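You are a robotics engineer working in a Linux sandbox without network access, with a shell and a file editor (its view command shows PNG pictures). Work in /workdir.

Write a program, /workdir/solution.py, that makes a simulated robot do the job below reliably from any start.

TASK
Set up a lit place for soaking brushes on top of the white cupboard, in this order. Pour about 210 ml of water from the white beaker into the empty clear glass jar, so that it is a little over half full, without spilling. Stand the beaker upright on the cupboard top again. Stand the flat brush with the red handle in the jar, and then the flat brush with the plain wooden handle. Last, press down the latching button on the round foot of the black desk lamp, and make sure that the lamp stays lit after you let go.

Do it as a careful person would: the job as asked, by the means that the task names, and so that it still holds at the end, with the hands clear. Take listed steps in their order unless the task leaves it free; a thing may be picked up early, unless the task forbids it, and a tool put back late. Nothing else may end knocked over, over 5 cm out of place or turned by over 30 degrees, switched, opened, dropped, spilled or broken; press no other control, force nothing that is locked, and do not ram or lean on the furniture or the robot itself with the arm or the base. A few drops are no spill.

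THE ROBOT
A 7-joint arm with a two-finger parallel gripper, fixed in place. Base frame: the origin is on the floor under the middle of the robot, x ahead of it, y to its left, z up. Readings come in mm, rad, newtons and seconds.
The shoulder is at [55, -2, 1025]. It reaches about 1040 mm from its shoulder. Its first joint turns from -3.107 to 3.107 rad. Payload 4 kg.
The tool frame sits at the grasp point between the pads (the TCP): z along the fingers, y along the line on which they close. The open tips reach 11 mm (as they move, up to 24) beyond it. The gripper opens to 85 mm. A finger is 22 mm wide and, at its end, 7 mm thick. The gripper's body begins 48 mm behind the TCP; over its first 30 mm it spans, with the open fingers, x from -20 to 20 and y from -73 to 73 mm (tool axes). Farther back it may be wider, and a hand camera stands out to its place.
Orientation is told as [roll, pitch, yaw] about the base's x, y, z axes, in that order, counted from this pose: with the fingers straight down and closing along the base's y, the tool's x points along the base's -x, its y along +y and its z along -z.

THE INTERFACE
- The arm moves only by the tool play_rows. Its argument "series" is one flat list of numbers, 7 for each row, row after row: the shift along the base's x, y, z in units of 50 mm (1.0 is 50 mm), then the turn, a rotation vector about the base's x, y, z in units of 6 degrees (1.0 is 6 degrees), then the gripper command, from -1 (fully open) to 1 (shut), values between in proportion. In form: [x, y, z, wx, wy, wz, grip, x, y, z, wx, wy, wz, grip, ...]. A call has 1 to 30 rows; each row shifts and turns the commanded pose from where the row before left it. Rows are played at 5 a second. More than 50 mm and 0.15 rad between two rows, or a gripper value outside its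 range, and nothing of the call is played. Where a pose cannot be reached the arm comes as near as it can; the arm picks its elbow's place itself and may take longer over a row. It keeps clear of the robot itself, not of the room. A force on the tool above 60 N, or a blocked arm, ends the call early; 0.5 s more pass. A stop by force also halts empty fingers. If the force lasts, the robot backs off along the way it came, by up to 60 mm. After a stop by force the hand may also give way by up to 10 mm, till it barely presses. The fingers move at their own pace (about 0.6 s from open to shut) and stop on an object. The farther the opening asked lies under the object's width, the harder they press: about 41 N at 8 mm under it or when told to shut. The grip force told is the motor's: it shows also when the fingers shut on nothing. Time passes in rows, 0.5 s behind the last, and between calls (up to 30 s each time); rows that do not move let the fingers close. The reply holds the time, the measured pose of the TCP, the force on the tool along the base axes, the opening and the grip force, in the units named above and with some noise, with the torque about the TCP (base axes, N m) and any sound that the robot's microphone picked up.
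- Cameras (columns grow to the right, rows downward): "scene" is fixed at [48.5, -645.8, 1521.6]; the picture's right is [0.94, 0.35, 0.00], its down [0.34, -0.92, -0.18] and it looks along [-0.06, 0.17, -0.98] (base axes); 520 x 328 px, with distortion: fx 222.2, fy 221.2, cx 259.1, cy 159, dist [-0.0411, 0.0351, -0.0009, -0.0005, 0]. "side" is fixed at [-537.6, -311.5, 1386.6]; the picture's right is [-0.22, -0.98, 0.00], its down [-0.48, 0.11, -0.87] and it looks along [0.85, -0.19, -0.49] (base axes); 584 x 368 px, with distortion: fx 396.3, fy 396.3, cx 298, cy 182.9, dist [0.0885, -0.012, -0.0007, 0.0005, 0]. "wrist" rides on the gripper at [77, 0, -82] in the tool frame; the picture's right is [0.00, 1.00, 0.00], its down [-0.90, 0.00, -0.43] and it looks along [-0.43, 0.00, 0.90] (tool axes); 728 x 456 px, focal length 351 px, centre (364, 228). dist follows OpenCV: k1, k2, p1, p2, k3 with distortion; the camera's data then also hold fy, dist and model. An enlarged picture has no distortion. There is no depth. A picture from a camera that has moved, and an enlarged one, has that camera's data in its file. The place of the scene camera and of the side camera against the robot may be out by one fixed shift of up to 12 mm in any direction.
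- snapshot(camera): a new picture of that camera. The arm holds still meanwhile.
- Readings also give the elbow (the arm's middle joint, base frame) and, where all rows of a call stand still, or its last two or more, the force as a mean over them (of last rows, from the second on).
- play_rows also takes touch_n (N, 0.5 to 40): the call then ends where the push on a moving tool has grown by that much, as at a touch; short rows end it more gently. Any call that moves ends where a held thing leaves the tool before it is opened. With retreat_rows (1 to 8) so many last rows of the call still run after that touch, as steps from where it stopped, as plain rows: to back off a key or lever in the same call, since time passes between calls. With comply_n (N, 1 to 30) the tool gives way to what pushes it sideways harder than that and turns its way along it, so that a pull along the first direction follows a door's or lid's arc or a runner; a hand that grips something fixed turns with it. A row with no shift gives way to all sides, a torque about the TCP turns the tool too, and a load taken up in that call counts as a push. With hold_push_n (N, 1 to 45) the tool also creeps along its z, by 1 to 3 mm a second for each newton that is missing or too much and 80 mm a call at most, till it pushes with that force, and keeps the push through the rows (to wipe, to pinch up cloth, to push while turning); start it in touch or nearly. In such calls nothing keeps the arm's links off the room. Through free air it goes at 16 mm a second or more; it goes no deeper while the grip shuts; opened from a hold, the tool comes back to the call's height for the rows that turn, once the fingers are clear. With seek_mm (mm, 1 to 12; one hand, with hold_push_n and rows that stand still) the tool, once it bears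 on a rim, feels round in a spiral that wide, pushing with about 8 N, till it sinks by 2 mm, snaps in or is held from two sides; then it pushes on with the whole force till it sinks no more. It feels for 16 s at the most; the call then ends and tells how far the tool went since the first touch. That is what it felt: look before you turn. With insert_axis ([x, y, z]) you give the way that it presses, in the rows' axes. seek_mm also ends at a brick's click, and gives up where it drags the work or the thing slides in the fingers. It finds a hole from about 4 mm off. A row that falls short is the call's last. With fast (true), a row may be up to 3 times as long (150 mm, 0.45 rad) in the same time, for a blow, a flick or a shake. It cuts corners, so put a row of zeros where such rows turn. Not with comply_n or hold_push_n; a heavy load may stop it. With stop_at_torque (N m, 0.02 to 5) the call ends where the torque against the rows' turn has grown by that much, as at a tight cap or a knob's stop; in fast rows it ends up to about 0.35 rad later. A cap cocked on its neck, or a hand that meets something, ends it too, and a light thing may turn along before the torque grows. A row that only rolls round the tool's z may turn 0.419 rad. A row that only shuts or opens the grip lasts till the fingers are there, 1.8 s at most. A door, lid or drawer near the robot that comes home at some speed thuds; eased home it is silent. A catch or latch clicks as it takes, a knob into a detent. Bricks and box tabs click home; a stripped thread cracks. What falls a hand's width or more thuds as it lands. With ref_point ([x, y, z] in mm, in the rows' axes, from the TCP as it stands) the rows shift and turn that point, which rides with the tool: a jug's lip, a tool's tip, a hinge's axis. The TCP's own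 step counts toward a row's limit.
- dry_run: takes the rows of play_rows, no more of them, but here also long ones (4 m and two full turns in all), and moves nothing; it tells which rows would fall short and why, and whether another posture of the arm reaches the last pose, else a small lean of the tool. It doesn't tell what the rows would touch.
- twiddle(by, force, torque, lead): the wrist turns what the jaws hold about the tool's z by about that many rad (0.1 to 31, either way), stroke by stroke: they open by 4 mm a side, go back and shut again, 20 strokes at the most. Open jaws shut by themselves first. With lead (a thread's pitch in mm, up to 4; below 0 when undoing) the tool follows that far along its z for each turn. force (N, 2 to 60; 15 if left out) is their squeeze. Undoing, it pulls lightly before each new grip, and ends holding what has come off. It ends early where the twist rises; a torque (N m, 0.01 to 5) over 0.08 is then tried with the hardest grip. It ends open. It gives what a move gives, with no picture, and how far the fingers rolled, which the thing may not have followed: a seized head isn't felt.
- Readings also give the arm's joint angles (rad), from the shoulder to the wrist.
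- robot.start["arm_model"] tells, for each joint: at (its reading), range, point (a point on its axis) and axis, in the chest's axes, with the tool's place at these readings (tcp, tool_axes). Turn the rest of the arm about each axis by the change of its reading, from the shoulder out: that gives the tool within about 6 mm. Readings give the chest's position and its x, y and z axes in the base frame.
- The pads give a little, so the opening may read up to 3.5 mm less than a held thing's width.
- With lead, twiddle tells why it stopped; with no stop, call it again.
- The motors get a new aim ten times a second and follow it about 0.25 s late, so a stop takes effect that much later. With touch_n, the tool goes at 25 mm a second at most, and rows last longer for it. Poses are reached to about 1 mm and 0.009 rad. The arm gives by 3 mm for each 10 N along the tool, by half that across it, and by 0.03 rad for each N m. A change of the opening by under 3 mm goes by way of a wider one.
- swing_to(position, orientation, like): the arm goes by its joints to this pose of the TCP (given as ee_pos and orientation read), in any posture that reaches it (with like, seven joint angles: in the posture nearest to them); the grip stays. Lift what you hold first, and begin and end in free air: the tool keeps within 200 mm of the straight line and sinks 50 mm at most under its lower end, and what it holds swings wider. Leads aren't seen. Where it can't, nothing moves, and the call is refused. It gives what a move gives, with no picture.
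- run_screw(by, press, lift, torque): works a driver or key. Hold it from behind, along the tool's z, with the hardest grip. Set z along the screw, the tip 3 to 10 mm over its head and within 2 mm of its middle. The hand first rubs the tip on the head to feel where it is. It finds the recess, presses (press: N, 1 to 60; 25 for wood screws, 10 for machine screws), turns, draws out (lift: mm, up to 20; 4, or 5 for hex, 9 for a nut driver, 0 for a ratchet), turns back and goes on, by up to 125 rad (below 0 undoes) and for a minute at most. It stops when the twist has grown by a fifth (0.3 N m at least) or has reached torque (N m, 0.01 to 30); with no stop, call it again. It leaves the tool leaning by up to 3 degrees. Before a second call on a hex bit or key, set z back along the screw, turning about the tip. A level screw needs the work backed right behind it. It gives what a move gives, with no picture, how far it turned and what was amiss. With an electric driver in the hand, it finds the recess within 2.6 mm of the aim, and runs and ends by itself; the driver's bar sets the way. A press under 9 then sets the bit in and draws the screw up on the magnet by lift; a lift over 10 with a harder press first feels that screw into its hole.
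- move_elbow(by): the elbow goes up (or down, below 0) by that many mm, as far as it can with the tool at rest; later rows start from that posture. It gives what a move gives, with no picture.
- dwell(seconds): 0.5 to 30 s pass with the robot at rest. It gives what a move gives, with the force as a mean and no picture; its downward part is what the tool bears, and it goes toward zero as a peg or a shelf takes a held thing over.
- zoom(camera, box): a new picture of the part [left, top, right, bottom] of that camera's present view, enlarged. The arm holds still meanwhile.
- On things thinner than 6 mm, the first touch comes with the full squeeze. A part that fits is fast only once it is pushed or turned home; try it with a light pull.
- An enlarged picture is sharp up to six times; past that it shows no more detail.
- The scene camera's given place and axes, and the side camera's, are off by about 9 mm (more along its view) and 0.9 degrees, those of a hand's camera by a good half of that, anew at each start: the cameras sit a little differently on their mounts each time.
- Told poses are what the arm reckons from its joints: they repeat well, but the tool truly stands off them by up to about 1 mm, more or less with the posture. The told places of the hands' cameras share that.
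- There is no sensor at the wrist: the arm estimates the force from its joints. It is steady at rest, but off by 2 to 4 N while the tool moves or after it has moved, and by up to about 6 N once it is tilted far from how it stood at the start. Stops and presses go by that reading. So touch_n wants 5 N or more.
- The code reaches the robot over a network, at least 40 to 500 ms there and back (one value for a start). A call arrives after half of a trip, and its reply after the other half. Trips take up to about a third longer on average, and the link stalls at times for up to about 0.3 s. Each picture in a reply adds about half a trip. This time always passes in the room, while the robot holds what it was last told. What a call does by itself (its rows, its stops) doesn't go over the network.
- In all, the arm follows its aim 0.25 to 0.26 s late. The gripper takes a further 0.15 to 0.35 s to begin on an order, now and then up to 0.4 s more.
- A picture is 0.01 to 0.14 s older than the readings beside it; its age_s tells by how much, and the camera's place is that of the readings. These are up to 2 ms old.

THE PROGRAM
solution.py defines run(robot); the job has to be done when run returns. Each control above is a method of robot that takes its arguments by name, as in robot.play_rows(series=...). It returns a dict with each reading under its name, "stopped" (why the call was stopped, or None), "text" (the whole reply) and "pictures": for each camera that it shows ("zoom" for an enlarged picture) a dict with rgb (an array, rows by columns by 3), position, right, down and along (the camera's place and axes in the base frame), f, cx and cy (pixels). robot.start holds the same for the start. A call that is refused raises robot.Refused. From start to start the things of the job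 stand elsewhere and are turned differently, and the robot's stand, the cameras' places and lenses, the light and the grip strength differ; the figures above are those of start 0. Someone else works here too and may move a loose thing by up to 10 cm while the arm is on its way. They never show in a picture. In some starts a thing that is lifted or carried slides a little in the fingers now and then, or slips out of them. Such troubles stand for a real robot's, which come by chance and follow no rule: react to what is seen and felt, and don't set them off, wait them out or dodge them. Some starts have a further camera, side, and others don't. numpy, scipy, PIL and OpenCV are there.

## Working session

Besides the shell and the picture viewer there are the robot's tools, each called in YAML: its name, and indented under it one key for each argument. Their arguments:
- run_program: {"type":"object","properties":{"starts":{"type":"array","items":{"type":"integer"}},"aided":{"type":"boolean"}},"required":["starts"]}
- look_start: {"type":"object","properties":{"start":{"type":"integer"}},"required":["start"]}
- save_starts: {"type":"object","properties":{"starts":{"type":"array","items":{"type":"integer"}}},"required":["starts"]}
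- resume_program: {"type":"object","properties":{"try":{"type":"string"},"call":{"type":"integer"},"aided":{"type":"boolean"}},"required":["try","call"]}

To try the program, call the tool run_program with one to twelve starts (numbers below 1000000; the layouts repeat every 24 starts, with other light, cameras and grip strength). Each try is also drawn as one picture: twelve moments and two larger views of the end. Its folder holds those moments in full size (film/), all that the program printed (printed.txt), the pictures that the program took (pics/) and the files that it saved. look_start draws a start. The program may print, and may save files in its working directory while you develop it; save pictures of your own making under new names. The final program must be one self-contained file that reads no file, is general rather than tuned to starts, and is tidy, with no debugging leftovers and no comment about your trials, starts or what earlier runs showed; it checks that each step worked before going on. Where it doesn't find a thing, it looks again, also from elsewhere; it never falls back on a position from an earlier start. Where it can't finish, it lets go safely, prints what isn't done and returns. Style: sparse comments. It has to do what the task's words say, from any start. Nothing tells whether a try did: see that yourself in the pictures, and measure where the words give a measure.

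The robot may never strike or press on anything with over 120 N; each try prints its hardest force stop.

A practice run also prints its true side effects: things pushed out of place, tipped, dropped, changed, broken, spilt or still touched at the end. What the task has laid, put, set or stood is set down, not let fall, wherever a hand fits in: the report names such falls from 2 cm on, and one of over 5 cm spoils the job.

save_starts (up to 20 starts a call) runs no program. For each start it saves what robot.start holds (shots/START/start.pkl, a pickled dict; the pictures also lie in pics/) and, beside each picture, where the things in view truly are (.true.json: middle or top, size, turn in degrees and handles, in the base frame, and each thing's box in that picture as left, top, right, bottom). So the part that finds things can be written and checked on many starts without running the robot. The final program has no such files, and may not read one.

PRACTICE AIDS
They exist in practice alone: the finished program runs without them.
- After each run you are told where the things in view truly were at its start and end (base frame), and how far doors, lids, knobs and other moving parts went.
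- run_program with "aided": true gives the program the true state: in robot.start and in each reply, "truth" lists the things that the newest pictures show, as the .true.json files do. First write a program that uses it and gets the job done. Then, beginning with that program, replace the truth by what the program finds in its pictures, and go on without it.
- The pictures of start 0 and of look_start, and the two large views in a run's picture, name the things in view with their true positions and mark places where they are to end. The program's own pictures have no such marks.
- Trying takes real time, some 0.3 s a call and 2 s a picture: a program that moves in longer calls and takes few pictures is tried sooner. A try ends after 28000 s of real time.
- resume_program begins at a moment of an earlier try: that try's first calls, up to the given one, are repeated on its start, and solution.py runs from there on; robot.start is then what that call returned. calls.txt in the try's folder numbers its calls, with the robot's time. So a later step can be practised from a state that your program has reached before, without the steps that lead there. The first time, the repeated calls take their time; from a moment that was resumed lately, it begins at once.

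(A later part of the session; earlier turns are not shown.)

```bash
cd /workdir; cat dev/s4_plans.py
```

```text
# ---------------------------------------------------------------- motions
# A thing has a pose like the tool's. The beaker: middle of the rim, z up its axis, x to the pouring lip.
# A brush: end of the bristles, z along the handle, x out of the flat side that lay uppermost.

PINCH_OPENING, BRUSH_OPENING, CARRY = 42.0, 30.0, 125.0


def relative(tool, thing):
    back = np.swapaxes(tool[1], -1, -2)
    return apply(back, thing[0] - tool[0]), back @ thing[1]


def carried(tool, held):
    return tool[0] + apply(tool[1], held[0]), tool[1] @ held[1]


def holding(thing, held):
    R = thing[1] @ np.swapaxes(held[1], -1, -2)
    return thing[0] - apply(R, held[0]), R


def backed(pose, mm):
    return shifted(pose, -mm * pose[1][..., 2])


def allowed(gap, least, plenty, weight=1.0):
    return np.where(gap < least, -np.inf, weight * (np.minimum(gap, plenty) - plenty))


def in_reach(arm, poses):
    model = arm.kinematics
    far = np.array([norm(p - R[..., 2] * model.hand - model.shoulder) for p, R in poses])
    return np.where((far.min(0) > 275) & (far.max(0) < model.upper + model.fore - 6), 0, -np.inf)


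def beaker_balls():
    ring = heading(np.arange(0, 360, 20))
    return np.vstack([np.c_[ring * (r - 3) - UP * z, np.full(len(ring), 3)]
                      for z, r in ((2, BEAKER_OUT), (40, 46.5), (80, 45), (BEAKER_HEIGHT - 3, 43.5))])


def brush_balls(width):
    head = [(0, y * (width / 2 - 5), z, 5) for y in (-1, 0, 1) for z in (5, 18, 31, 44, 57)]
    return np.array(head + [(0, 0, z, 6) for z in np.linspace(70, BRUSH_LENGTH - 5, 11)])


def plan_look(arm, target, distance, slant, skip=(), unlike=(), like=None, facing=None, beam=25):
    """A posture from which the hand's camera sees the target above the fingers."""
    room = arm.room
    tilt, azimuth, roll, scale = grid(np.clip(slant + np.array([0, -12, 12, 26]), 2, 75), np.arange(0, 360, 30),
                                      np.arange(0, 360, 30), (1.0, 1.25))
    sight = tipped(-UP, heading(azimuth), tilt)
    R = frame(sight, heading(roll)) @ turn_about([0, 1, 0], CAMERA_TILT - 13)
    camera = target - sight * (distance * scale)[:, None]
    pose = camera - R @ CAMERA_AT, R
    ray = target - sight[:, None] * np.linspace(60, distance, 8)[:, None]
    merit = (allowed(room.gap([pose], arm.balls()), 15, 40) + in_reach(arm, [pose]) - 0.5 * np.abs(tilt - slant)
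             - 40 * (scale - 1) - np.maximum(beam - room.distance(ray, skip + ("top",)).min(1), 0)
             + 3 * dot(R[..., 0], -room.out) - 0.2 * arm.overhang(*pose))
    if like is not None:
        merit -= 15 * norm(turn_between(arm.kinematics.forward(like[None])[1], R))
    if facing is not None:
        merit += 25 * dot(heading(roll), facing)
    for other in unlike:
        merit -= 25 * np.maximum(1.4 - norm(turn_between(other, R)), 0)
    found = arm.choose([pose], merit, near=like)
    return found and found[1]


def beaker_grip(place, azimuth, side, lean):
    """The pinch on the wall opposite the lip, and the pose that this gives the beaker."""
    lip = -heading(azimuth)
    ahead = side[..., None] * np.cross(UP, lip)
    rim = place + UP * BEAKER_HEIGHT + 0 * lip
    return (rim - 46 * lip - 12 * UP, frame(tipped(-UP, ahead, lean), ahead)), (rim, frame(UP, lip))


def sagged(grip, beaker):
    """The beaker's pose once it hangs from the pinch."""
    sag = turn_about(beaker[1][:, 1], 2.3)
    return grip[0] + sag @ (beaker[0] - grip[0]) + 2 * unit(level(grip[1][:, 0])) - beaker[1][:, 0], sag @ beaker[1]


def pinch_depth(held):
    """How far the TCP is below the held beaker's rim."""
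    return held[0] @ held[1][:, 2]


def at_fingertips(held):
    return shifted(held, -held[1][:, 2] * (pinch_depth(held) + 14))


def brimming_tilt(ml):
    """The tilt at which so much water stands level with the beaker's lip."""
    tilts, z = np.arange(89.0, 5, -1), np.arange(BEAKER_FLOOR + 0.5, BEAKER_HEIGHT)[:, None]
    radius = beaker_radius(z)
    wet = np.arccos(np.clip((BEAKER_IN - (BEAKER_HEIGHT - z) / np.tan(np.radians(tilts))) / radius, -1, 1))
    return np.interp(ml, (radius ** 2 * (wet - np.sin(wet) * np.cos(wet))).sum(0) / 1000, tilts)


def over_jar(mouth, way, beyond, tilt, clear=4.0):
    """The tilted beaker, as low as it can be over the jar with its lip so far beyond the middle."""
    R = frame(tipped(UP, way, tilt), way)
    rise = min(BEAKER_HEIGHT * np.cos(np.radians(tilt)), (JAR_OUT + beyond) * np.tan(np.radians(88 - tilt)))
    return mouth + way * beyond + UP * (rise + clear) - R[..., 0] * BEAKER_OUT, R


def way_to_jar(mouth, way, side, ready):
    """From beside the jar, where the camera sees it past the beaker, to just short of pouring."""
    beside = mouth - 120 * side[..., None] * np.cross(UP, way) + UP * (CARRY + BEAKER_HEIGHT - JAR_HEIGHT)
    return [(beside, frame(UP, way))] + [over_jar(mouth, way, 8, ready * part, clear)
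                                         for part, clear in ((0.25, 28), (0.62, 24), (0.88, 14), (1.0, 4))]


def pouring(mouth, way, onset, end):
    """One pose a row. The flow begins and ends briskly, since a trickle runs back along the outer wall."""
    jump = min(13.0, 0.6 * (end - onset))
    rows = [(8, onset - 1), (8, onset + 0.35 * jump), (6, onset + 0.77 * jump), (3, onset + jump)]
    rows += [(0, tilt) for tilt in np.linspace(onset + jump, end, max(2, round((end - onset - jump) / 1.8) + 1))[1:]]
    return [over_jar(mouth, way, *row) for row in rows + [(3, end - 7), (8, end - 13), (14, end - 15)]]


def pour_merits(arm, mouth, way, side, held):
    room = arm.room
    beakers = way_to_jar(mouth, way, side, 43.0) + [over_jar(mouth, way, 0, tilt) for tilt in (60.0, 76.0)]
    tools = [holding(beaker, held) for beaker in beakers]
    merit = (allowed(room.gap(tools, hand_balls(8), ("beaker",)), 5, 25, 1.5) + in_reach(arm, tools)
             + allowed(room.gap(beakers, beaker_balls(), ("beaker", "jar")), 3, 10, 3)
             - 1.6 * norm(level(mouth - room.places["jar"])))
    return [tools[k] for k in (0, 1, 4, 6)], merit


def pour_options(room, *more):
    azimuth, offset, *more = grid(np.arange(0, 360, 10), (0, 4, 8, 12), *more)
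    return room.places["jar"] + UP * JAR_HEIGHT + room.out * offset[:, None], azimuth, *more


def plan_pour(arm, held, side):
    mouth, azimuth = pour_options(arm.room)
    way = heading(azimuth)
    found = arm.choose(*pour_merits(arm, mouth, way, np.full(len(way), side), held), from_here=True)
    return found and (mouth[found[0]] - arm.room.places["jar"], way[found[0]])


def way_to_beaker(grip):
    return [shifted(backed(grip, 55), UP * 60), backed(grip, 55), grip, shifted(grip, UP * CARRY)]


def plan_beaker(arm):
    """A pinch from which the pouring can follow without letting go."""
    room = arm.room
    mouth, pour_azimuth, side, lean = pour_options(room, (-1, 1), (25, 35))
    held = relative(*beaker_grip(room.places["beaker"], pour_azimuth + 180, side, lean))
    pour_keys, pour_merit = pour_merits(arm, mouth, heading(pour_azimuth), side, held)
    best_offset = pour_merit.reshape(36, 4, 4).max(1, keepdims=True).repeat(4, 1).ravel()
    possible = np.flatnonzero(np.isfinite(pour_merit) & (pour_merit == best_offset))
    index, swing = grid(possible, (0, -30, 30, -60, 60, -100, 100))
    options = pour_azimuth[index] + 180 + swing, side[index], lean[index]
    keys = way_to_beaker(beaker_grip(room.places["beaker"], *options)[0])
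    merit = (pour_merit[index] + allowed(room.gap(keys, whole_hand(PINCH_OPENING), ("beaker",)), 5, 25, 1.5)
             + in_reach(arm, keys) - 0.04 * np.abs(swing) - 0.2 * (lean[index] - 25))
    found = arm.choose(keys + picked(pour_keys, index), merit)
    return found and ([v[found[0]] for v in options], *found[1:])


def free_spots(room, home, held, brushes):
    """Shifts from the beaker's first place, none towards the near end of the top, at which it can be set down."""
    along, out = grid((0, 30, 60), (0, -30, 30, -60, 60, -110, 110))
    shifts = room.along * along[:, None] + room.out * out[:, None]
    places = home[0] + shifts, np.broadcast_to(home[1], (len(shifts), 3, 3))
    free = np.min([room.gap([places], beaker_balls(), ("beaker", "top")), lying_gap(places[0], brushes) - BEAKER_OUT,
                   room.gap(way_to_beaker(holding(places, held)), whole_hand(PINCH_OPENING), ("beaker",)),
                   dot(room.front - places[0], room.out) - 40], 0)
    return shifts[np.argsort(norm(shifts) + 30 * np.maximum(2 - free, 0))[:4]]


def brush_grip(brush, at, lean, roll, side):
    """Pads across the brush so far from its tip, with their lowest corner just over the top."""
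    way = -brush[1][..., 2]
    R = turn_about(way, roll) @ frame(tipped(-UP, way, lean), -side[..., None] * way)
    ends = brush[0] - way * at[..., None] + UP * (1.5 - BRUSH_THICKNESS / 2)
    rise = 11 * np.abs(R[..., 2, 0]) + 13 * np.abs(R[..., 2, 1])
    return ends + UP * rise[..., None] - R[..., 2] * finger_reach(11), R


def way_to_brush(grip):
    return [shifted(backed(grip, 70), UP * 60), backed(grip, 45), grip,
            shifted(grip, UP * 30), shifted(backed(grip, 30), UP * 130)]


def brush_grip_merits(arm, keys):
    room = arm.room
    return (allowed(room.gap(keys, hand_balls(BRUSH_OPENING)), 4, 15, 2) + in_reach(arm, keys)
            + allowed(room.gap(keys, finger_balls(BRUSH_OPENING), ("top",)), 3, 10, 2))


def standing_brush(jar, azimuth, lean, inset, twist, width):
    """The tip on the jar's floor and the handle inset from the rim; twist turns the flat side from the leaning way."""
    way = heading(azimuth)
    R = frame(tipped(UP, way, lean), heading(azimuth + twist))
    foot = JAR_IN - inset - (JAR_HEIGHT - JAR_FLOOR) * np.tan(np.radians(lean))
    rise = JAR_FLOOR + BRUSH_THICKNESS / 2 * np.abs(R[..., 2, 0]) + width / 2 * np.abs(R[..., 2, 1])
    return jar + way * foot[..., None] + UP * rise[..., None], R


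def way_into_jar(jar, brush, held):
    down, way = holding(brush, held), unit(level(brush[1][..., 2]))
    entry = way * np.maximum(dot(jar - brush[0], way), 0)[..., None]
    return [shifted(down, entry + UP * (JAR_HEIGHT + 30)), shifted(down, entry + UP * (JAR_HEIGHT - 15)), down,
            backed(down, 45), shifted(backed(down, 70), UP * 60)]


def standing_options(arm, held, width, leans, insets):
    room, jar, balls = arm.room, arm.room.places["jar"], brush_balls(width)
    *options, twist, back = grid(np.arange(0, 360, 15), leans, insets, (0, -22, 22, -45, 45), (0, 180))
    options.append(twist + back)
    brush = standing_brush(jar, *options, width)
    keys = way_into_jar(jar, brush, held)
    points = brush[0][:, None] + balls[:, :3] @ brush[1].swapaxes(1, 2)
    inside = (JAR_IN - norm(level(points - jar)) - balls[:, 3])[:, balls[:, 2] < 60].min(1)
    brushes = [carried(key, held) for key in keys[:3]]
    merit = (allowed(room.gap(keys, whole_hand(BRUSH_OPENING)), 4, 20, 1.5) + in_reach(arm, keys)
             + allowed(room.gap(brushes, balls, ("jar", "top", "standing")), 3, 12, 1.5)
             + allowed(inside, 2, 6, 3) - 0.15 * np.abs(twist))
    for tip, end in room.standing:
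        passed = points[:, None] + UP * np.arange(0, JAR_HEIGHT + 30, 12)[:, None, None]
        neck = tip + 0.26 * (end - tip)
        gaps = np.minimum(segment_distance(passed, tip, end) - 6, segment_distance(passed, tip, neck) - 12)
        merit += allowed((gaps - balls[:, 3]).min((1, 2)), -9, 4, 3)
    return options, keys, merit


def plan_standing(arm, held, width, blocked=()):
    """The first brush is leant as it will come to rest; the second goes in steeply beside it."""
    room = arm.room
    options, keys, merit = standing_options(arm, held, width, (4,), (9, 13, 17))
    if not room.standing:
        second = np.maximum(merit.reshape(24, -1).max(1), -40)
        beside = np.max([np.roll(second, k) for k in (-7, -6, -5, 5, 6, 7)], 0)
        options, keys, merit = standing_options(arm, held, width, (28, 20, 12), (9,))
        at_rest = room.from_wall(room.places["jar"] + heading(options[0]) * 92)
        merit += beside[options[0] // 15] + 0.5 * (options[1] - 28) + 0.3 * np.minimum(at_rest, 0)
    for azimuth in blocked:
        merit -= 40 * ramp(dot(heading(options[0]), heading(azimuth)), 0.5, 1)
    found = arm.choose(keys, merit)
    return found and ([v[found[0]] for v in options], *found[1:])


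def lying_gap(points, others):
    """Free space between points and the brushes that lie about."""
    return np.min([np.full(points.shape[:-1], 99.0)] + [
        segment_distance(level(points), level(p), level(p + R[:, 2] * length)) - half
        for p, R in others for length, half in ((60, 15), (BRUSH_LENGTH, 7))], 0)


def brush_grip_options(arm, brush, others, *options):
    keys = way_to_brush(brush_grip(brush, *options))
    p, R = keys[2]
    pads = p[:, None] + finger_balls(BRUSH_OPENING)[[0, 3, 6, 9], :3] @ R.swapaxes(1, 2)
    beside = allowed(lying_gap(pads, others).min(1) - 5, 1, 8, 2)
    return keys, brush_grip_merits(arm, keys) + beside - 1.2 * np.abs(options[2])


def plan_brush(arm, brush, others, width):
    """A grip from which the camera sees the handle's end and neck, and the brush can be stood in the jar."""
    best = (-50, None)
    for lean, spots in ((20, (150, 140, 160, 130)), (30, (150, 140, 160, 130)), (12, (140, 130))):
        options = grid(spots, (lean,), (0, -8, 8), (1,))
        keys, merit = brush_grip_options(arm, brush, others, *options)
        merit += -0.6 * abs(lean - 22) - 0.3 * np.abs(options[0] - 150)
        found = merit.max() > best[0] and arm.choose(keys, merit)
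        if found and found[2] > best[0]:
            chosen = [v[found[0]] for v in options]
            then = plan_standing(arm, relative(brush_grip(brush, *chosen), brush), width)
            mark = then and found[2] + max(then[2], -25)
            if then and mark > best[0]:
                best = mark, (chosen, found[1], mark)
    return best[1]


def any_grip():
    return grid((85, 75, 100, 120, 140), (0, -15, 15, -30, 30, -45), (0, -8, 8), (1, -1))


def better_places(arm, brush, others):
    """Free places on the top at which a brush would lie handy, the best first."""
    room = arm.room
    ends = [dot(room.places[name] - room.front, room.along) for name in ("beaker", "jar", "foot")]
    along, back, azimuth = grid(np.arange(min(ends) + 100, max(ends), 40), np.arange(60, 380, 40),
                                np.arange(0, 360, 20))
    places = lying_brush(room.front + room.along * along[:, None] - room.out * back[:, None], heading(azimuth))
    points = places[0][:, None] + places[1][:, None, :, 2] * np.linspace(0, BRUSH_LENGTH, 9)[:, None]
    free = np.min([room.distance(points, ("top",)) - 12, lying_gap(points, others),
                   dot(room.front - points, room.out)], 0).min(1)
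    usual = [np.full(len(free), v) for v in (150, 20, 0, 1)]
    liking = (allowed(free, 22, 40) + brush_grip_options(arm, places, others, *usual)[1]
              - 0.04 * norm(points[:, 4] - brush_middle(brush)) - 2 * norm(turn_between(brush[1], places[1])))
    return [(places[0][i], places[1][i]) for i in np.argsort(-liking)[:40] if np.isfinite(liking[i])]


def plan_relay(arm, brush, others, width):
    """For a brush that lies awkwardly: any grip on it, its first posture, a better place to lay it and, where it
    cannot be carried there low and straight, the posture over that place."""
    room, balls, options = arm.room, brush_balls(width), any_grip()
    keys, merit = brush_grip_options(arm, brush, others, *options)
    merit -= 0.15 * np.abs(options[0] - 85) + 0.25 * np.abs(options[1])
    held, least = relative(keys[2], brush), min(room.gap([brush], balls, ("top",)) - 1, 8)
    for low, place in product((True, False), better_places(arm, brush, others)):
        there, more = brush_grip_options(arm, place, others, *options)
        carry = way_to_lay(keys[3], there[2]) if low else keys[4:]
        aloft = [carried(pose, held) for pose in subdivide([keys[3]] + carry[:2], 40, 0.25)]
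        more += (allowed(room.gap(aloft, balls, ("top",)), least, 8)
                 + allowed(room.gap(subdivide([keys[3]] + carry, 40, 0.25), hand_balls(12)), 4, 15))
        found = arm.choose(keys[:4] + carry, merit + more)
        arrives = found and (low or arm.choose(picked(there, [found[0]]), np.zeros(1), near=found[1]))
        then = arrives and plan_brush(arm, place, others, width)
        if then and then[2] > -38:
            return [v[found[0]] for v in options], found[1], place, None if low else arrives[1]
    return None


def way_to_lay(lifted, down):
    towards = unit(level(down[0] - lifted[0])) * np.minimum(norm(level(down[0] - lifted[0])), 45)[..., None]
    return [shifted(lifted, towards + UP * 10), shifted(down, UP * 40), down]


def way_to_press(point, azimuth, lean):
    ahead = heading(azimuth)
    R = frame(tipped(-UP, ahead, lean), ahead)
    touch = point - R[..., 2] * finger_reach(0) + R[..., 0] * 9, R
    return [shifted(backed(touch, 60), UP * 20), shifted(touch, UP * 12), shifted(touch, -UP * 4)]


def drag_options(arm, brush, pulls):
    """Shut fingertips that come down on the top behind a brush and sweep it along."""
    tip, (_, across, axis) = brush[0], brush[1].T
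    index, at, behind, *options = grid(np.arange(len(pulls)), (85, 105, 130, 160), (12, 14.5, 18, 22),
                                       np.arange(0, 360, 20), (15, 30, 38, 45))
    beside = -across * (behind * np.sign(pulls[index] @ across))[:, None]
    options.insert(0, tip + axis * at[:, None] + beside - UP * BRUSH_THICKNESS / 2)
    hover, near, _ = way_to_press(*options)
    p, R = down = shifted(near, -UP * 12)
    keys = [hover, near, down, shifted(down, pulls[index]), shifted(hover, pulls[index])]
    fingers = p[:, None] + finger_balls(0)[:, :3] @ R.swapaxes(1, 2)
    merit = (allowed(segment_distance(fingers, tip, tip + axis * BRUSH_LENGTH).min(1) - 11, 1.5, 4)
             + allowed(arm.room.gap(keys, finger_balls(0), ("top",)), 2, 8) + in_reach(arm, keys)
             + allowed(arm.room.gap(keys, hand_balls(0)), 4, 15) - 0.2 * (at - 85) - 0.1 * options[2] - 0.1 * behind)
    return index, options, keys, merit


def plan_drag(arm, brush, others, width):
    """For a brush that no grip reaches: a sweep of the fingertips that draws it clear."""
    room, balls = arm.room, brush_balls(width)

    def free(pose):
        points = pose[0] + balls[:, :3] @ pose[1].T
        return np.array([room.gap([pose], balls, ("top",)), lying_gap(points, others).min() - 5,
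                         30 - room.overhang(brush_middle(pose))])

    def gain(pull):
        if any((free(shifted(brush, pull * part)) < np.minimum(free(brush) - 3, 4)).any() for part in (0.3, 0.6, 1)):
            return -np.inf
        merits = brush_grip_options(arm, shifted(brush, pull), others, *any_grip())[1]
        return np.maximum(merits, -40).mean() + 0.2 * min(free(shifted(brush, pull))[0], 60)

    pulls = 70 * turn_about(UP, np.add.outer((0, 180), (0, -20, 20, -40, 40)).ravel()) @ brush[1][:, 1]
    index, options, keys, merit = drag_options(arm, brush, pulls)
    found = arm.choose(keys, merit + np.array([gain(pull) for pull in pulls])[index])
    return found and ([v[found[0]] for v in options], found[1], pulls[index[found[0]]])


def plan_button(arm, button):
    options = grid(np.arange(0, 360, 15), (15, 22, 30, 38))
    keys = way_to_press(button, *options)
    merit = allowed(arm.room.gap(keys, hand_balls(0)), 6, 25, 1.5) + in_reach(arm, keys) - 0.5 * options[1]
    found = arm.choose(keys, merit)
    return found and ([v[found[0]] for v in options], *found[1:])
```

```bash
cd /workdir; cat dev/trace.py; cat dev/s2_arm.py
```

```text
# ---- development trace
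import pickle as _pickle, time as _time, traceback as _tb
np.set_printoptions(precision=2, suppress=True, linewidth=220)
_out, _log, _state = open('out.txt', 'w'), [], {'T': {}, 'stack': [], 'clock': 0, 'calls': 0}
def _fmt(v):
    if isinstance(v, View): return 'V%d' % [e[1] is v.picture for e in _log].index(True) if any(e[1] is v.picture for e in _log) else 'V'
    if isinstance(v, np.ndarray): return 'R' if v.shape == (3, 3) else str(v.round(2)) if v.size < 10 else f'<{v.shape}>'
    if isinstance(v, (float, np.floating)): return '%.2f' % v
    if isinstance(v, Ring): return v.kind + str(int(v.radius))
    if isinstance(v, (list, tuple)): return '(' + ','.join(_fmt(x) for x in v[:5]) + ')'
    if isinstance(v, (str, int, bool, np.integer, np.bool_, type(None))): return str(v)
    return '.'
def _say(*a): print('%5.0f' % _state['clock'], ' ' * len(_state['stack']) + ' '.join(map(str, a)), file=_out, flush=True)
def _wrap(f, name, brief):
    def g(*a, **k):
        args = ' '.join(x for x in (_fmt(v) for v in a) if x != '.')
        if not brief: _say('>', name, args[:90]); _state['stack'].append(name)
        t = _time.process_time()
        try: r = f(*a, **k)
        except Exception as e:
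            _say('!', name, repr(e)); raise
        finally:
            if not brief: _state['stack'].pop()
        t = _time.process_time() - t
        if brief or r is not None: _say('=', name, args[:22] if brief else '', '->', _fmt(r), '%.1fs' % t if t > 1 else '')
        return r
    return g
for _n in 'find_front search_ring ring_place_ ring_shows fit_mount water_level search_brush brush_in_hand beaker_in_hand search_standing search_button brightening plan_beaker plan_pour plan_brush plan_relay plan_drag plan_button'.split():
    if _n in globals(): globals()[_n] = _wrap(globals()[_n], _n, True)
for _c, _ns in ((Eye, 'sweep find survey water_in standing find_button find_cupboard'), (Job, 'recover fill_jar take_beaker pour set_beaker_down stand_brush fetch drag pick lay insert press_button check_jar put_brush_back')):
    for _n in _ns.split():
        if hasattr(_c, _n): setattr(_c, _n, _wrap(getattr(_c, _n), _n, False))
_NAMES = {'beaker': 'white beaker', 'jar': 'water jar', 'red': 'red flat brush', 'wood': 'wooden paste brush'}
_spot = Eye.spot
def _spot2(s, name, views, anywhere=False):
    ok = _spot(s, name, views, anywhere); t = _state['T'].get(_NAMES.get(name))
    _say('spot', name, ok, _fmt(s.middle(name)), 'err ' + _fmt((s.middle(name) - t['centre'])[:2].round(1)) if ok and t else '')
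    return ok
Eye.spot = _spot2
class _Robot:
    def __init__(s, r):
        s.r, s.start, s.Refused = r, r.start, r.Refused; s.note(r.start)
    def note(s, rep):
        for t in rep.get('truth', []):
            k = t['name'] + ('_top' if 'top' in t else ''); old = _state['T'].get(k)
            if old and k in _NAMES.values() and norm(np.subtract(t['centre'], old['centre'])) > 6: _say('TRUTH', k, old['centre'], '->', t['centre'], t.get('yaw'), t.get('tilt'))
            _state['T'][k] = t
    def __getattr__(s, n):
        def f(**k):
            _state['calls'] += 1
            try: rep = getattr(s.r, n)(**k)
            except s.Refused as e: _say('REFUSED', n, e); raise
            _state['clock'] = rep.get('clock', _state['clock'])
            if n in ('snapshot', 'zoom'):
                s.note(rep); j = _state['job']
                _log.append(('/'.join(_state['stack'][-2:]), list(rep['pictures'].values())[0], dict(_state['T']), j.arm.measured, j.arm.opening, j.held, j.eye.mount.copy()))
                _say('pic', len(_log) - 1, 'call', _state['calls'])
            elif rep['stopped'] or 'heard' in rep['text'] or 'touch_n' in k or (n == 'play_rows' and len(k['series']) == 7):
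                _say(n, 'call', _state['calls'], 'at', np.array(rep['ee_pos']), 'F', rep['contact_force'], 'op', rep['opening'], rep['stopped'] or '', *[l for l in rep['text'].splitlines() if 'heard' in l])
            return rep
        return f
_init = Job.__init__
def _init2(s, robot): _state['job'] = s; _init(s, robot)
Job.__init__ = _init2
_run = run
def run(robot):
    try: _run(_Robot(robot))
    except Exception: print(_tb.format_exc()[-900:]); _say(_tb.format_exc())
    _pickle.dump(_log, open('log.pkl', 'wb'))


# ---------------------------------------------------------------- the room and the arm

def finger_reach(opening):
    return 24.3 - 57.2 * (1 - np.sqrt(1 - ((opening / 2 - 5) / 57.2) ** 2))


def finger_balls(opening):
    tip = finger_reach(opening)
    return np.array([(x, side * (opening / 2 + 3.5), tip - z, 5)
                     for side in (-1, 1) for x in (-6, 6) for z in (5, 17, 30)])


def hand_balls(opening):
    """Balls (x, y, z, radius in tool axes) that cover the hand but for its pads."""
    half, tip = opening / 2, finger_reach(opening)
    links = [(half + 12, tip - 47), (0.6 * half + 30, -48), (0.15 * half + 50, -72)]
    return np.array([(0, side * y, z, 15) for side in (-1, 1) for y, z in links] + [
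        (0, 0, -70, 24), (0, 0, -108, 40), (0, 0, -140, 41), (0, 0, -175, 41), (0, 0, -210, 41), (0, 0, -258, 58),
        (0, 0, -310, 72), (82, 0, -96, 26), (55, 0, -110, 12), (55, -26, -147, 24), (55, 26, -147, 24),
        (55, 0, -147, 24), (-45, 0, -108, 25)])


def whole_hand(opening):
    return np.vstack([hand_balls(opening), finger_balls(opening)])


def mast_gap(joints):
    """Free space between the upper arm and the mast on the robot's own stand."""
    return norm(level(np.linspace(joints[:, 1], joints[:, 3], 8) - MAST_AT)).min(0) - 100


class Room:
    """What is known to stand where. The cupboard's front is a point on its door gap and the way out to the robot."""

    def __init__(self, front, out, cameras):
        self.cameras = cameras
        self.places = {}
        self.standing = []
        self.set_front(front, out)

    def set_front(self, front, out):
        self.front, self.out = at_height(front, TOP), unit(level(out))
        self.along = np.cross(self.out, UP)

    def from_wall(self, points):
        return (points - self.front) @ self.out + TOP_DEPTH

    def overhang(self, points):
        first = min(dot(place, self.along) for place in self.places.values())
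        return np.maximum(np.maximum(dot(points - self.front, self.out) + 50, first + 30 - dot(points, self.along)), 0)

    def distance(self, points, skip=()):
        found = [self.from_wall(points)] + [norm(points - camera) - 45 for camera in self.cameras]
        if "top" not in skip:
            found.append(points[..., 2] - TOP)
        for name, radius, height in (("beaker", BEAKER_OUT, BEAKER_HEIGHT), ("jar", JAR_OUT, JAR_HEIGHT),
                                     ("foot", FOOT_RADIUS, BUTTON_HEIGHT)):
            if name in self.places and name not in skip:
                found.append(cylinder_distance(points, self.places[name], radius, TOP + height))
        if "foot" in self.places:
            base, knee, head, shade = (self.places["foot"] + self.out * out + UP * up
                                       for out, up in ((0, 25), (-78, 275), (200, 420), (212, 368)))
            found += [segment_distance(points, base, knee) - 20, segment_distance(points, knee, head) - 16,
                      norm(points - shade) - 105]
        if "standing" not in skip:
            found += [segment_distance(points, a, b) - 7 for a, b in self.standing]
        return np.min(found, 0)

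    def gap(self, poses, balls, skip=()):
        """The least free space round the balls over a list of poses (or of batches of poses)."""
        centres = (p[..., None, :] + balls[:, :3] @ np.swapaxes(R, -1, -2) for p, R in poses)
        return np.min([(self.distance(points, skip) - balls[:, 3]).min(-1) for points in centres], 0)

    def link_gap(self, joints):
        elbow, wrist = joints[:, 3, None], joints[:, 5, None]
        return self.distance(elbow + (wrist - elbow) * np.linspace(0, 1, 6)[:, None]).min(-1) - 65


class Arm:
    def __init__(self, robot):
        self.robot, self.kinematics, self.room = robot, Kinematics(robot.start), None
        self.grip, self.load = -1.0, np.zeros((0, 4))
        self.barred, self.chance = [], np.random.default_rng(0)
        self.read(robot.start)
        self.pose = self.measured

    def read(self, reply):
        self.q = np.array(reply["joint angles"], float)
        self.measured = (np.array(reply["ee_pos"], float),
                         Rotation.from_euler("xyz", reply["orientation"]).as_matrix() @ HAND_DOWN)
        self.opening, self.stopped = reply["opening"], reply.get("stopped")

    def balls(self):
        return np.vstack([whole_hand(self.opening), self.load])

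    def settle(self, reply, pose):
        self.read(reply)
        give = 1.2 * norm(reply["contact_force"])
        arrived = not self.stopped and steps(self.measured, pose, max(7, 3 + give), 0.07) == 1
        self.pose = pose if arrived else self.measured
        return arrived

    def play(self, poses, **options):
        """One row for each pose. False if the arm stopped short."""
        for first in range(0, len(poses), 30):
            part, series = poses[first:first + 30], []
            for (p0, R0), (p1, R1) in zip([self.pose] + part, part):
                series += [*(p1 - p0) / 50, *np.degrees(turn_between(R0, R1)) / 6, self.grip]
            if not self.settle(self.robot.play_rows(series=[float(v) for v in series], **options), part[-1]):
                return False
        return True

    def follow(self, poses, mm=25, rad=0.1, **options):
        return self.play(subdivide([self.pose] + poses, mm, rad), **options)

    def move(self, poses, mm=25, rad=0.1, **options):
        if not self.follow(poses, mm, rad, **options):
            raise Failed("the arm was stopped on its way")

    def retrace(self, way):
        """Goes back to the start of a way from wherever on it the hand is."""
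        if way:
            poses = way[:1] + subdivide(way, 14, 0.05)
            nearest = np.argmin([norm(p - self.pose[0]) + 200 * norm(turn_between(R, self.pose[1])) for p, R in poses])
            self.move(poses[max(nearest - 1, 0)::-1], 22, 0.08)

    def open_to(self, opening):
        self.grip = float(np.clip(1 - opening / 42.5, -1, 1))
        self.play([self.pose])

    def wait(self, seconds):
        self.read(self.robot.dwell(seconds=seconds))

    def ease(self, q, keys):
        """Plays the key poses through on the model; the worse the arm stands on the way, the lower the mark."""
        mark, travel = np.full(len(q), 0.0), 0.0
        for pose in [keys[0]] + subdivide(keys, 60, 0.22):
            before = q
            q, miss = self.kinematics.towards(q, *pose, 3)
            joints = self.kinematics.forward(q)[2]
            slack, gap = self.kinematics.slack(q), self.room.link_gap(joints)
            cost = (80 * np.maximum(0.4 - slack, 0) + 60 * np.maximum(0.45 - q[:, 3], 0) + 0.5 * np.maximum(35 - gap, 0)
                    + 30 * np.maximum(0.35 - np.abs(q[:, 5]), 0) + 30 * np.maximum(-0.5 - q[:, 1], 0)
                    + 40 * np.maximum(np.abs(q - before).max(1) - 0.4, 0) + 0.4 * np.maximum(20 - mast_gap(joints), 0))
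            mark = np.minimum(mark, np.where((miss > 2) | (slack < 0.08) | (gap < 8), -np.inf, -cost))
            travel = travel + norm(q - before)
        return mark - 0.8 * travel

    def choose(self, keys, merit, from_here=False, near=None):
        """The best of a batch of motions that the arm can follow: its index, first posture and mark, or None."""
        order = [i for i in np.argsort(-merit, kind="stable") if np.isfinite(merit[i])]
        size, best = 160 if from_here else 70, (-np.inf, None)
        for first in range(0, min(len(order), 8 * size), size):
            index = np.array(order[first:first + size])
            if best[0] > merit[index[0]] - 8:
                break
            if from_here:
                q, mark = np.tile(self.q, (len(index), 1)), merit[index]
                way = [tuple(np.repeat(v[None], len(index), 0) for v in self.pose)] + picked(keys, index)
            else:
                index, swivel, flip = grid(index, (0.0, -0.5, 0.5), (False, True))
                q, miss = self.kinematics.postures(*picked(keys, index)[0], swivel, flip)
                good = (miss < 1) & (self.kinematics.slack(q) > 0.08)
                if not good.any():
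                    continue
                index, q = index[good], q[good]
                detour = 1.5 * norm(q - self.q) + (0 if near is None else 6 * norm(q - near))
                mark, way = merit[index] - 4 * np.abs(q[:, 2]) - detour, picked(keys, index)
            mark = mark + self.ease(q, way)
            if mark.max() > best[0]:
                best = mark.max(), (index[mark.argmax()], q[mark.argmax()], mark.max())
        return best[1]

    def overhang(self, p, R):
        """How far the thing in the hand is beyond the part of the top that is known."""
        return self.room.overhang(p + apply(R, self.load[:, :3].mean(0))) if len(self.load) else 0 * p[..., 0]

    def sweep_of(self, a, b):
        """For a batch of joint moves, the free space at each stage, and a cost for overhang and the robot's body."""
        a, b = np.broadcast_arrays(np.atleast_2d(a), np.atleast_2d(b))
        q = np.linspace(a, b, 24, axis=1).reshape(-1, 7)
        p, R, joints, _ = self.kinematics.forward(q)
        ahead = norm(level(p - self.kinematics.shoulder)) - 200
        gaps = np.min([self.room.gap([(p, R)], self.balls()), self.room.link_gap(joints), ahead], 0)
        body = np.max([0.5 * (15 - mast_gap(joints)), *(50 - 70 * norm(q - other) for other in self.barred)], 0)
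        return gaps.reshape(-1, 24), (0.08 * self.overhang(p, R) + np.maximum(body, 0)).reshape(-1, 24).max(1)

    def route_to(self, goal):
        """The postures on a clear way to the goal: none between, or one or two drawn from round the direct way."""
        (direct,), _ = self.sweep_of(self.q, goal)
        rise, least = 1.5 * np.arange(24) - 3, min(direct[0] - 4, direct[-1] - 4, 12)
        leaving, arriving = np.minimum(direct[0] + rise, 40), np.minimum(direct[-1] + rise[::-1], 40)

        def cost(a, b, wanted):
            gaps, more = self.sweep_of(a, b)
            total = np.maximum(wanted - gaps, 0).max(1) + 2 * norm(b - a) + more
            return np.where(gaps.min(1) < least, np.inf, total)

        routes = [(cost(self.q, goal, np.minimum(leaving, arriving))[0], [])]
        if routes[0][0] > 2 * norm(goal - self.q) + 3:
            vias = np.linspace(self.q, goal, 9).repeat(24, 0)
            scatter = self.chance.normal([0, -0.2, 0, 0, 0, 0, 0], [0.3, 0.25, 0.1, 0.3, 0.25, 0.3, 0.2], vias.shape)
            vias += scatter * self.chance.uniform(0.3, 1.4, (len(vias), 1))
            vias = vias[self.kinematics.slack(vias) > 0.12]
            out, back = cost(self.q, vias, leaving), cost(vias, goal, arriving)
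            i, j = grid(np.argsort(out + norm(vias - self.q))[:12], np.argsort(back + norm(vias - goal))[:12])
            routes += [(mark, [via]) for mark, via in zip(out + back + 1, vias)]
            marks = out[i] + cost(vias[i], vias[j], 40) + back[j] + 2
            routes += [(mark, [a, b]) for mark, a, b in zip(marks, vias[i], vias[j])]
        mark, route = min(routes, key=lambda found: found[0])
        return [self.q, *route, goal] if np.isfinite(mark) else None

    def legs(self, a, b):
        """Splits a joint move till each part keeps close to a straight line, so that the robot takes it as planned."""
        p = self.kinematics.forward(np.linspace(a, b, 12))[0]
        if segment_distance(p, p[0], p[-1]).max() < 90 and p[:, 2].min() > min(p[0, 2], p[-1, 2]) - 20:
            return [b]
        return self.legs(a, (a + b) / 2) + self.legs((a + b) / 2, b)

    def swing(self, q, halvings=2):
        """A joint move, in halves if need be. False if the robot finds no way."""
        p, R = (v[0] for v in self.kinematics.forward(q[None])[:2])
        orientation = Rotation.from_matrix(R @ HAND_DOWN).as_euler("xyz")
        try:
            reply = self.robot.swing_to(position=p.tolist(), orientation=orientation.tolist(), like=q.tolist())
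        except self.robot.Refused:
            return halvings > 0 and self.swing((self.q + q) / 2, halvings - 1) and self.swing(q, halvings - 1)
        if not self.settle(reply, (p, R)):
            raise Failed("the arm was stopped on its way")
        return True

    def travel(self, goal):
        """Where a swing is refused, the robot is left to place its elbow; the rest of the route is planned anew."""
        for _ in range(8):
            route = self.route_to(goal)
            if route is None:
                continue
            legs = [q for a, b in zip(route, route[1:]) for q in self.legs(a, b)]
            refused = next((q for q in legs if not self.swing(q)), None)
            if refused is None:
                return
            p, R = self.kinematics.forward(np.linspace(self.q, refused, 9)[1:])[:2]
            if self.follow(list(zip(p, R)), 35, 0.12):
                if refused is goal:
                    return
            elif self.stopped:
                raise Failed("the arm was stopped on its way")
            else:
                self.barred.append(refused)
        raise NoWay("there is no clear way for the arm")
```

```bash
cd /workdir; ls runs/050_start314 runs/050_start319; cat runs/050_start314/printed.txt | head -20; cat dev/x_slip.py; cat dev/x_lift.py
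```

```text
runs/050_start314:
calls.txt
film
film.png
log.pkl
out.txt
pics
printed.txt
solution.py

runs/050_start319:
calls.txt
film
film.png
log.pkl
out.txt
pics
printed.txt
solution.py
Pouring was interrupted: the arm was stopped on its way.
The beaker has slipped out of the fingers.
The jar holds about 209 ml.
Both brushes stand in the water and the lamp is lit, but about 27 ml of water seem to have been spilled.

def run(robot):
    job = Job(robot); job.get_bearings(); arm, room = job.arm, job.room
    def truth():
        t = [x for x in robot.snapshot(camera="wrist")["truth"] if x["name"] == "white beaker"]
        return (np.array(t[0]["centre"], float), t[0].get("tilt")) if t else (np.full(3, np.nan), 0)
    home = room.places["beaker"].copy()
    for lean, depth in SCHEDULE:
        az, side = grid(np.arange(0, 360, 15), (-1, 1))
        def grips(az, side):
            g, b = beaker_grip(room.places["beaker"], az, side, lean + 0.0 * az)
            return shifted(g, UP * (12 - depth))
        keys = way_to_beaker(grips(az, side))
        inward = unit(level(room.places["foot"] + room.out * 90 - room.places["beaker"]))
        i, q, _ = arm.choose(keys, allowed(room.gap(keys, whole_hand(PINCH_OPENING), ("beaker",)), 5, 25, 1.5) + in_reach(arm, keys) + 30 * dot(heading(az), inward) * (1 if norm(room.places["beaker"] - home) < 40 else -1))
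        arm.open_to(PINCH_OPENING); arm.travel(q)
        way = picked(keys, i); g = way[2]
        arm.move(way[:2], 20); arm.move([g], 12); arm.open_to(0)
        arm.move([shifted(g, UP * 25)], 8)
        c, tilt = truth(); rel = c - arm.measured[0]; op = arm.opening
        ok = arm.follow([shifted(g, UP * 125)], 20) and arm.follow([shifted(g, UP * 125 + inward * 30), shifted(g, UP * 125)], 20)
        lost = not ok or arm.opening < 1
        if lost: arm.wait(2)
        c, t2 = truth(); now = c - arm.measured[0]
        if lost or norm(now - rel) > 1.8 or op > 7: print("grip", lean, depth, "op", op, arm.opening, "tilt", tilt, t2, "LOST" if lost else "", (now - rel).round(0) if norm(now - rel) > 1.8 else "")
        if lost:
            arm.open_to(PINCH_OPENING)
            if not abs(c[2] - 860) < 2: return
        else:
            arm.follow([shifted(g, UP * (10 + rel[2] - now[2]))], 20)
            arm.follow([shifted(g, -UP * 5)], 4, touch_n=8)
            arm.open_to(PINCH_OPENING); arm.move([backed(arm.pose, 80)], 20)
            c = truth()[0]
        room.places["beaker"] = at_height(c, TOP)
import numpy as np
def run(robot):
    def show(tag, r):
        s = robot.snapshot(camera="wrist")
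        t = [x for x in s["truth"] if x["name"] == "white beaker"]
        print(tag, round(r["clock"],1), r["ee_pos"], "op", r["opening"], "gf", r["gripper_force"], r["contact_force"], r["stopped"], [(x["centre"], x.get("yaw"), x.get("tilt")) for x in t])
    show("start", robot.start)
    show("25", robot.play_rows(series=[0,0,0.125,0,0,0,1]*4))
    for k in range(3):
        show("dn", robot.play_rows(series=[0,0,-0.3,0,0,0,1]))
        show("up", robot.play_rows(series=[0,0,0.3,0,0,0,1]))
    for k in range(2):
        show("x", robot.play_rows(series=[0.5,0,0,0,0,0,1]))
        show("x", robot.play_rows(series=[-0.5,0,0,0,0,0,1]))
    for k in range(12):
        show("up", robot.play_rows(series=[0,0,0.08,0,0,0,1]))
```

```bash
cd /workdir; cat runs/050_start314/calls.txt | sed -n 20,32p; for s in 314 319; do ls runs/050_start$s/pics | head -30 | tr '\n' ' '; echo; done; grep -h "play_rows call 2[3-6]\|beaker_in_hand V1[01] " runs/050_start3*/out.txt | cut -c1-130
```

```text
20 46.6 s swing_to
21 48.0 s play_rows
22 48.2 s snapshot
23 51.3 s play_rows
24 53.1 s play_rows
25 54.7 s play_rows
26 54.9 s snapshot
27 57.2 s play_rows
28 58.2 s play_rows
29 59.9 s dwell
30 61.4 s play_rows
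31 63.5 s swing_to
32 63.7 s snapshot
000_scene.json 000_scene.png 000_side.json 000_side.png 000_wrist.json 000_wrist.png 003_wrist.json 003_wrist.png 005_wrist.json 005_wrist.png 007_wrist.json 007_wrist.png 010_wrist.json 010_wrist.png 013_wrist.json 013_wrist.png 015_wrist.json 015_wrist.png 018_wrist.json 018_wrist.png 021_wrist.json 021_wrist.png 023_wrist.json 023_wrist.png 029_wrist.json 029_wrist.png 034_wrist.json 034_wrist.png 042_wrist.json 042_wrist.png 
000_scene.json 000_scene.png 000_side.json 000_side.png 000_wrist.json 000_wrist.png 003_wrist.json 003_wrist.png 005_wrist.json 005_wrist.png 008_wrist.json 008_wrist.png 011_wrist.json 011_wrist.png 014_wrist.json 014_wrist.png 016_wrist.json 016_wrist.png 019_wrist.json 019_wrist.png 021_wrist.json 021_wrist.png 024_wrist.json 024_wrist.png 029_wrist.json 029_wrist.png 034_wrist.json 034_wrist.png 042_wrist.json 042_wrist.png 
   58   play_rows call 24 at [ 449.  -476.   908.1] F [-0.3, -1.2, -1.0] op 42.3 
   60   play_rows call 25 at [ 449.1 -476.   908.5] F [-0.5, -1.2, 1.2] op 8.8 
   62   = beaker_in_hand V10 ([ 448.9 -475.9  9 -> ([ 5.71 43.68 -5.53],R) 
   68   = beaker_in_hand V11 ([ 519.9 -354.9 10 -> ([ 5.61 43.43 -5.03],R) 
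   54   play_rows call 23 at [ 317.6 -500.9  908.2] F [1.1, -0.3, 0.6] op 42.2 
   56   play_rows call 24 at [ 317.9 -500.8  909.3] F [1.4, -1.2, 2.6] op 8.9 
   57   = beaker_in_hand V10 ([ 317.  -500.3  9 -> ([  5.23 -44.26  -6.73],R) 
   65   = beaker_in_hand V11 ([ 331.7 -371.2 10 -> ([  4.94 -44.18  -6.72],R) 
   48   play_rows call 24 at [  21.8 -419.7  907.9] F [-1.8, -0.2, 0.7] op 41.6 
   49   play_rows call 25 at [  21.8 -420.4  908.3] F [-2.6, -0.5, 3.1] op 9.2 
   51   = beaker_in_hand V10 ([  21.8 -420.8  9 -> ([ 5.82 44.83 -6.55],R) 
   58   = beaker_in_hand V11 ([ 133.4 -521.3 10 -> ([ 5.87 44.31 -3.82],R) 
   53   play_rows call 24 at [ 161.7 -363.8  907.6] F [0.3, 1.2, 0.9] op 42.2 
   54   play_rows call 25 at [ 161.7 -363.4  908.7] F [1.0, 1.6, 3.3] op 9.3 
   56   = beaker_in_hand V10 ([ 161.2 -363.6  9 -> ([  4.6  -44.31  -5.07],R) 
   62   = beaker_in_hand V11 ([ 314.  -348.2 10 -> ([  6.46 -44.11  -6.42],R) 
   50   play_rows call 24 at [ 187.2 -293.2  908.4] F [0.3, 0.6, 1.7] op 41.5 
   51   play_rows call 25 at [ 187.3 -292.7  909.1] F [0.1, 2.8, 2.8] op 7.2 
   53   = beaker_in_hand V10 ([ 187.3 -293.9  9 -> ([  5.88 -44.92  -6.9 ],R) 
   60   = beaker_in_hand V11 ([ 279.5 -326.2 10 -> ([  6.42 -44.89  -6.06],R) 
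   49   play_rows call 24 at [ 197.3 -403.9  908. ] F [0.3, 0.6, 0.4] op 41.4 
   51   play_rows call 25 at [ 197.5 -404.1  909. ] F [2.3, 0.0, 2.6] op 6.8 
   52   = beaker_in_hand V10 ([ 197.3 -404.4  9 -> ([  6.48 -44.4   -7.04],R) 
   58   = beaker_in_hand V11 ([ 298.1 -311.3 10 -> ([  6.45 -44.13  -7.5 ],R) 
   46   play_rows call 23 at [ 289.3 -439.5  908.3] F [-0.4, -0.6, -0.2] op 42.3 
   48   play_rows call 24 at [ 288.5 -440.6  909.2] F [-0.1, -2.0, 0.8] op 9.2 
   49   = beaker_in_hand V10 ([ 288.6 -440.   9 -> ([ 5.32 44.52 -6.05],R) 
   53   = beaker_in_hand V11 ([ 368.  -435.7 10 -> ([ 4.91 43.88 -4.96],R) 
   45   play_rows call 23 at [   5.5 -437.   908.4] F [0.1, 0.5, -0.6] op 42.4 
   47   play_rows call 24 at [   5.6 -437.7  909.3] F [-1.0, 0.1, 0.8] op 8.8 
   49   = beaker_in_hand V10 ([   5.2 -437.2  9 -> ([  3.24 -45.59  -4.79],R) 
   55   = beaker_in_hand V11 ([ 196.1 -621.3 10 -> ([  5.4  -44.83  -5.29],R) 
   53   play_rows call 26 at [ 416.6 -610.2  908.6] F [0.6, 0.5, 1.1] op 42.4 
   56   = beaker_in_hand V10 ([ 416.2 -610.4  9 -> ([  5.75 -44.55  -4.95],R) 
   62   = beaker_in_hand V11 ([ 426.8 -446.4 10 -> ([  6.11 -44.25  -5.67],R) 
   51   play_rows call 23 at [  90.2 -607.   907.9] F [0.8, 0.0, -0.2] op 42.4 
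   53   play_rows call 24 at [  89.5 -608.   908.9] F [1.4, -1.3, 2.1] op 7.3 
   55   = beaker_in_hand V10 ([  89.2 -607.1  9 -> ([ 6.61 45.11 -6.78],R) 
   49   play_rows call 24 at [ 337.1 -495.8  908.3] F [0.1, -0.1, -1.4] op 41.5 
   50   play_rows call 25 at [ 338.2 -496.2  908.6] F [0.1, -0.2, -0.3] op 8.5 
   52   = beaker_in_hand V10 ([ 337.7 -495.9  9 -> ([  5.4  -45.02  -5.15],R) 
   58   = beaker_in_hand V11 ([ 456.7 -413.7 10 -> ([  5.86 -44.27  -4.65],R) 
   50   play_rows call 23 at [ 210.4 -414.5  907.9] F [0.0, 1.8, 0.4] op 41.6 
   52   play_rows call 24 at [ 211.1 -414.1  909.4] F [1.4, 1.5, 4.4] op 6.8 
   53   = beaker_in_hand V10 ([ 210.3 -414.8  9 -> ([  5.41 -44.7   -7.5 ],R) 
```

View /workdir/runs/050_start319/film.png

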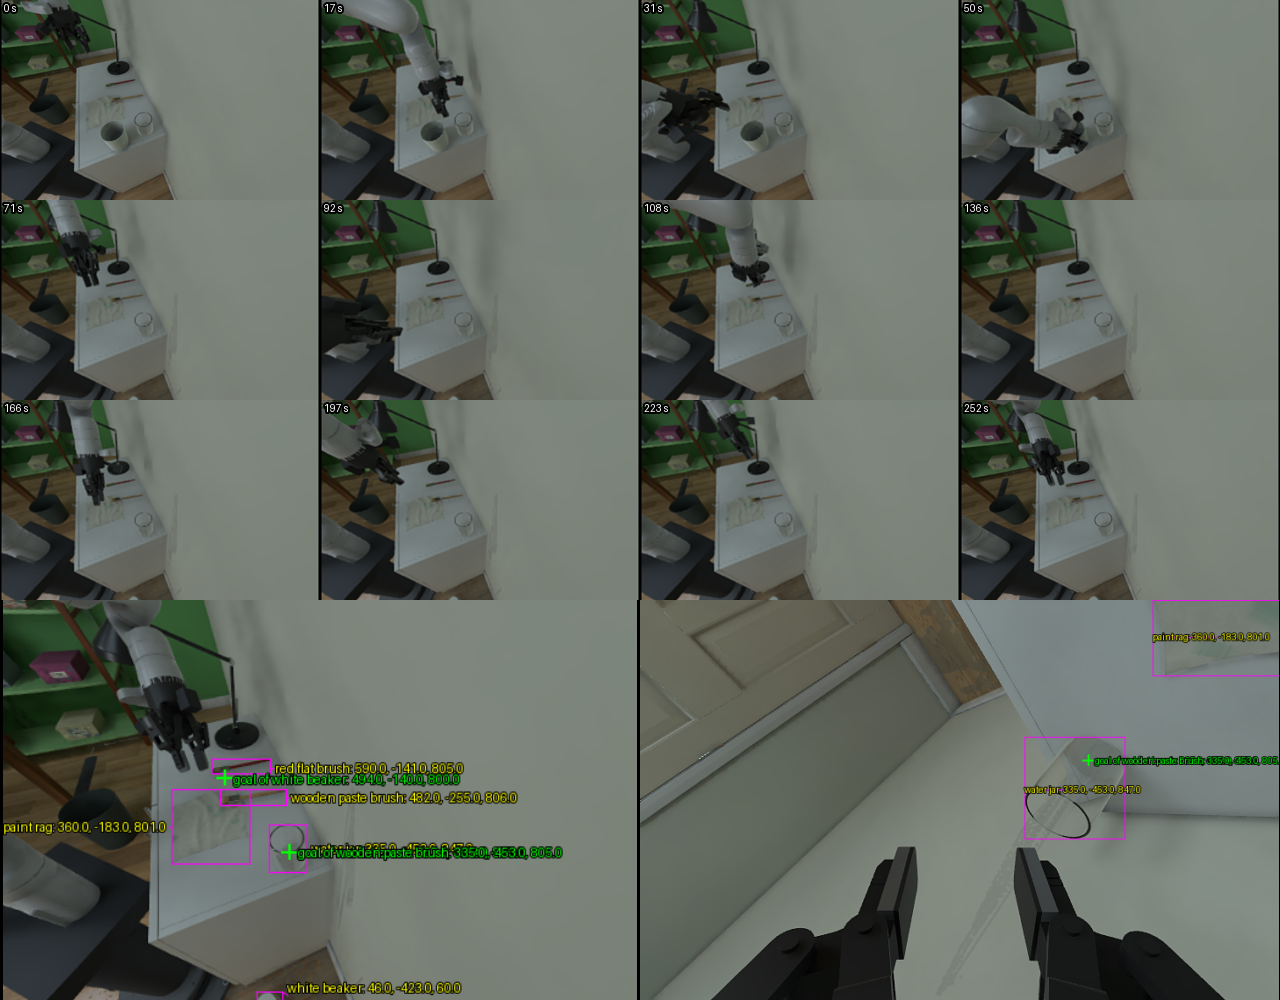

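```bash
cd /workdir; cp solution.py dev/solution_trace_bak4.py; cat > solution.py <<'EOF'
import numpy as np
def run(robot):
    def show(tag, r):
        t = [x for x in r.get("truth", []) if x["name"] == "white beaker"]
        print(tag, round(r["clock"],2), r["ee_pos"], "op", r["opening"], "gf", r["gripper_force"], r["contact_force"], r.get("ft_torque"), r.get("stopped"), [(x["centre"], x.get("yaw"), x.get("tilt")) for x in t])
    show("start", robot.start)
    for k in range(6):
        show("snap", robot.snapshot(camera="wrist"))
EOF
```

```text
(no output)
```

resume_program:
  try: "050_start314"
  call: 27
  aided: true

```text
start 314: the program crashed; ended at 58 s after 1 calls; force stops 0; side effects: spilled 12 ml or g; spilled 12 ml, which were soaked up; beaker was dropped, not set down; something was spilt; picture: runs/051_start314/film.png
truly, at the start (base frame, mm): white beaker middle [56.0, -640.0, 860.0], turned 12.0 degrees; water jar middle [95.0, -426.0, 847.0], turned 135.0 degrees; supply cupboard top top [400.0, -498.0, 800.0], turned -180.0 degrees; red flat brush middle [504.0, -543.0, 805.0], turned -98.0 degrees; water jar top [95.0, -426.0, 805.0], turned 135.0 degrees; wooden paste brush middle [273.0, -590.0, 805.0], turned 85.0 degrees; desk lamp switch middle [603.0, -558.0, 822.0], slid to -0.0 (shut 0.0, open 2.0); paint rag middle [275.0, -434.0, 801.0], its own corners [[171.0, -332.0, 801.0], [170.0, -527.0, 801.0], [367.0, -529.0, 802.0], [368.0, -335.0, 802.0]], 100% lying open
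truly, at the end (base frame, mm): white beaker middle [115.0, -553.0, 860.0], turned 58.0 degrees; water jar middle [95.0, -426.0, 847.0], turned 135.0 degrees; supply cupboard top top [400.0, -498.0, 800.0], turned -180.0 degrees; red flat brush middle [504.0, -543.0, 805.0], turned -98.0 degrees; water jar top [95.0, -426.0, 805.0], turned 135.0 degrees; wooden paste brush middle [273.0, -590.0, 805.0], turned 85.0 degrees; desk lamp switch middle [603.0, -558.0, 822.0], slid to -0.0 (shut 0.0, open 2.0); paint rag middle [275.0, -434.0, 801.0], its own corners [[171.0, -332.0, 801.0], [170.0, -527.0, 801.0], [367.0, -529.0, 802.0], [368.0, -335.0, 802.0]], 100% lying open
truly, parts that move: desk lamp switch slides from 0 (shut) to 2 (open) mm: -0 at the start, -0 to -0 on the way, -0 at the end
start 57.2 [89.3, -607.1, 1033.9] op 0.0 gf 19.5 [-0.3, -1.7, -1.0] [0.26, -0.13, 0.31] None [([113.0, -562.0, 861.0], 40.0, 1)]
Traceback (most recent call last):
  File "solution.py", line 8, in run
    show("snap", robot.snapshot(camera="wrist"))
    ~~~~^^^^^^^^^^^^^^^^^^^^^^^^^^^^^^^^^^^^^^^^
  File "solution.py", line 5, in show
    print(tag, round(r["clock"],2), r["ee_pos"], "op", r["opening"], "gf", r["gripper_force"], r["contact_force"], r.get("ft_torque"), r.get("stopped"), [(x["centre"], x.get("yaw"), x.get("tilt")) for x in t])
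                     ~^^^^^^^^^
KeyError: 'clock'
```

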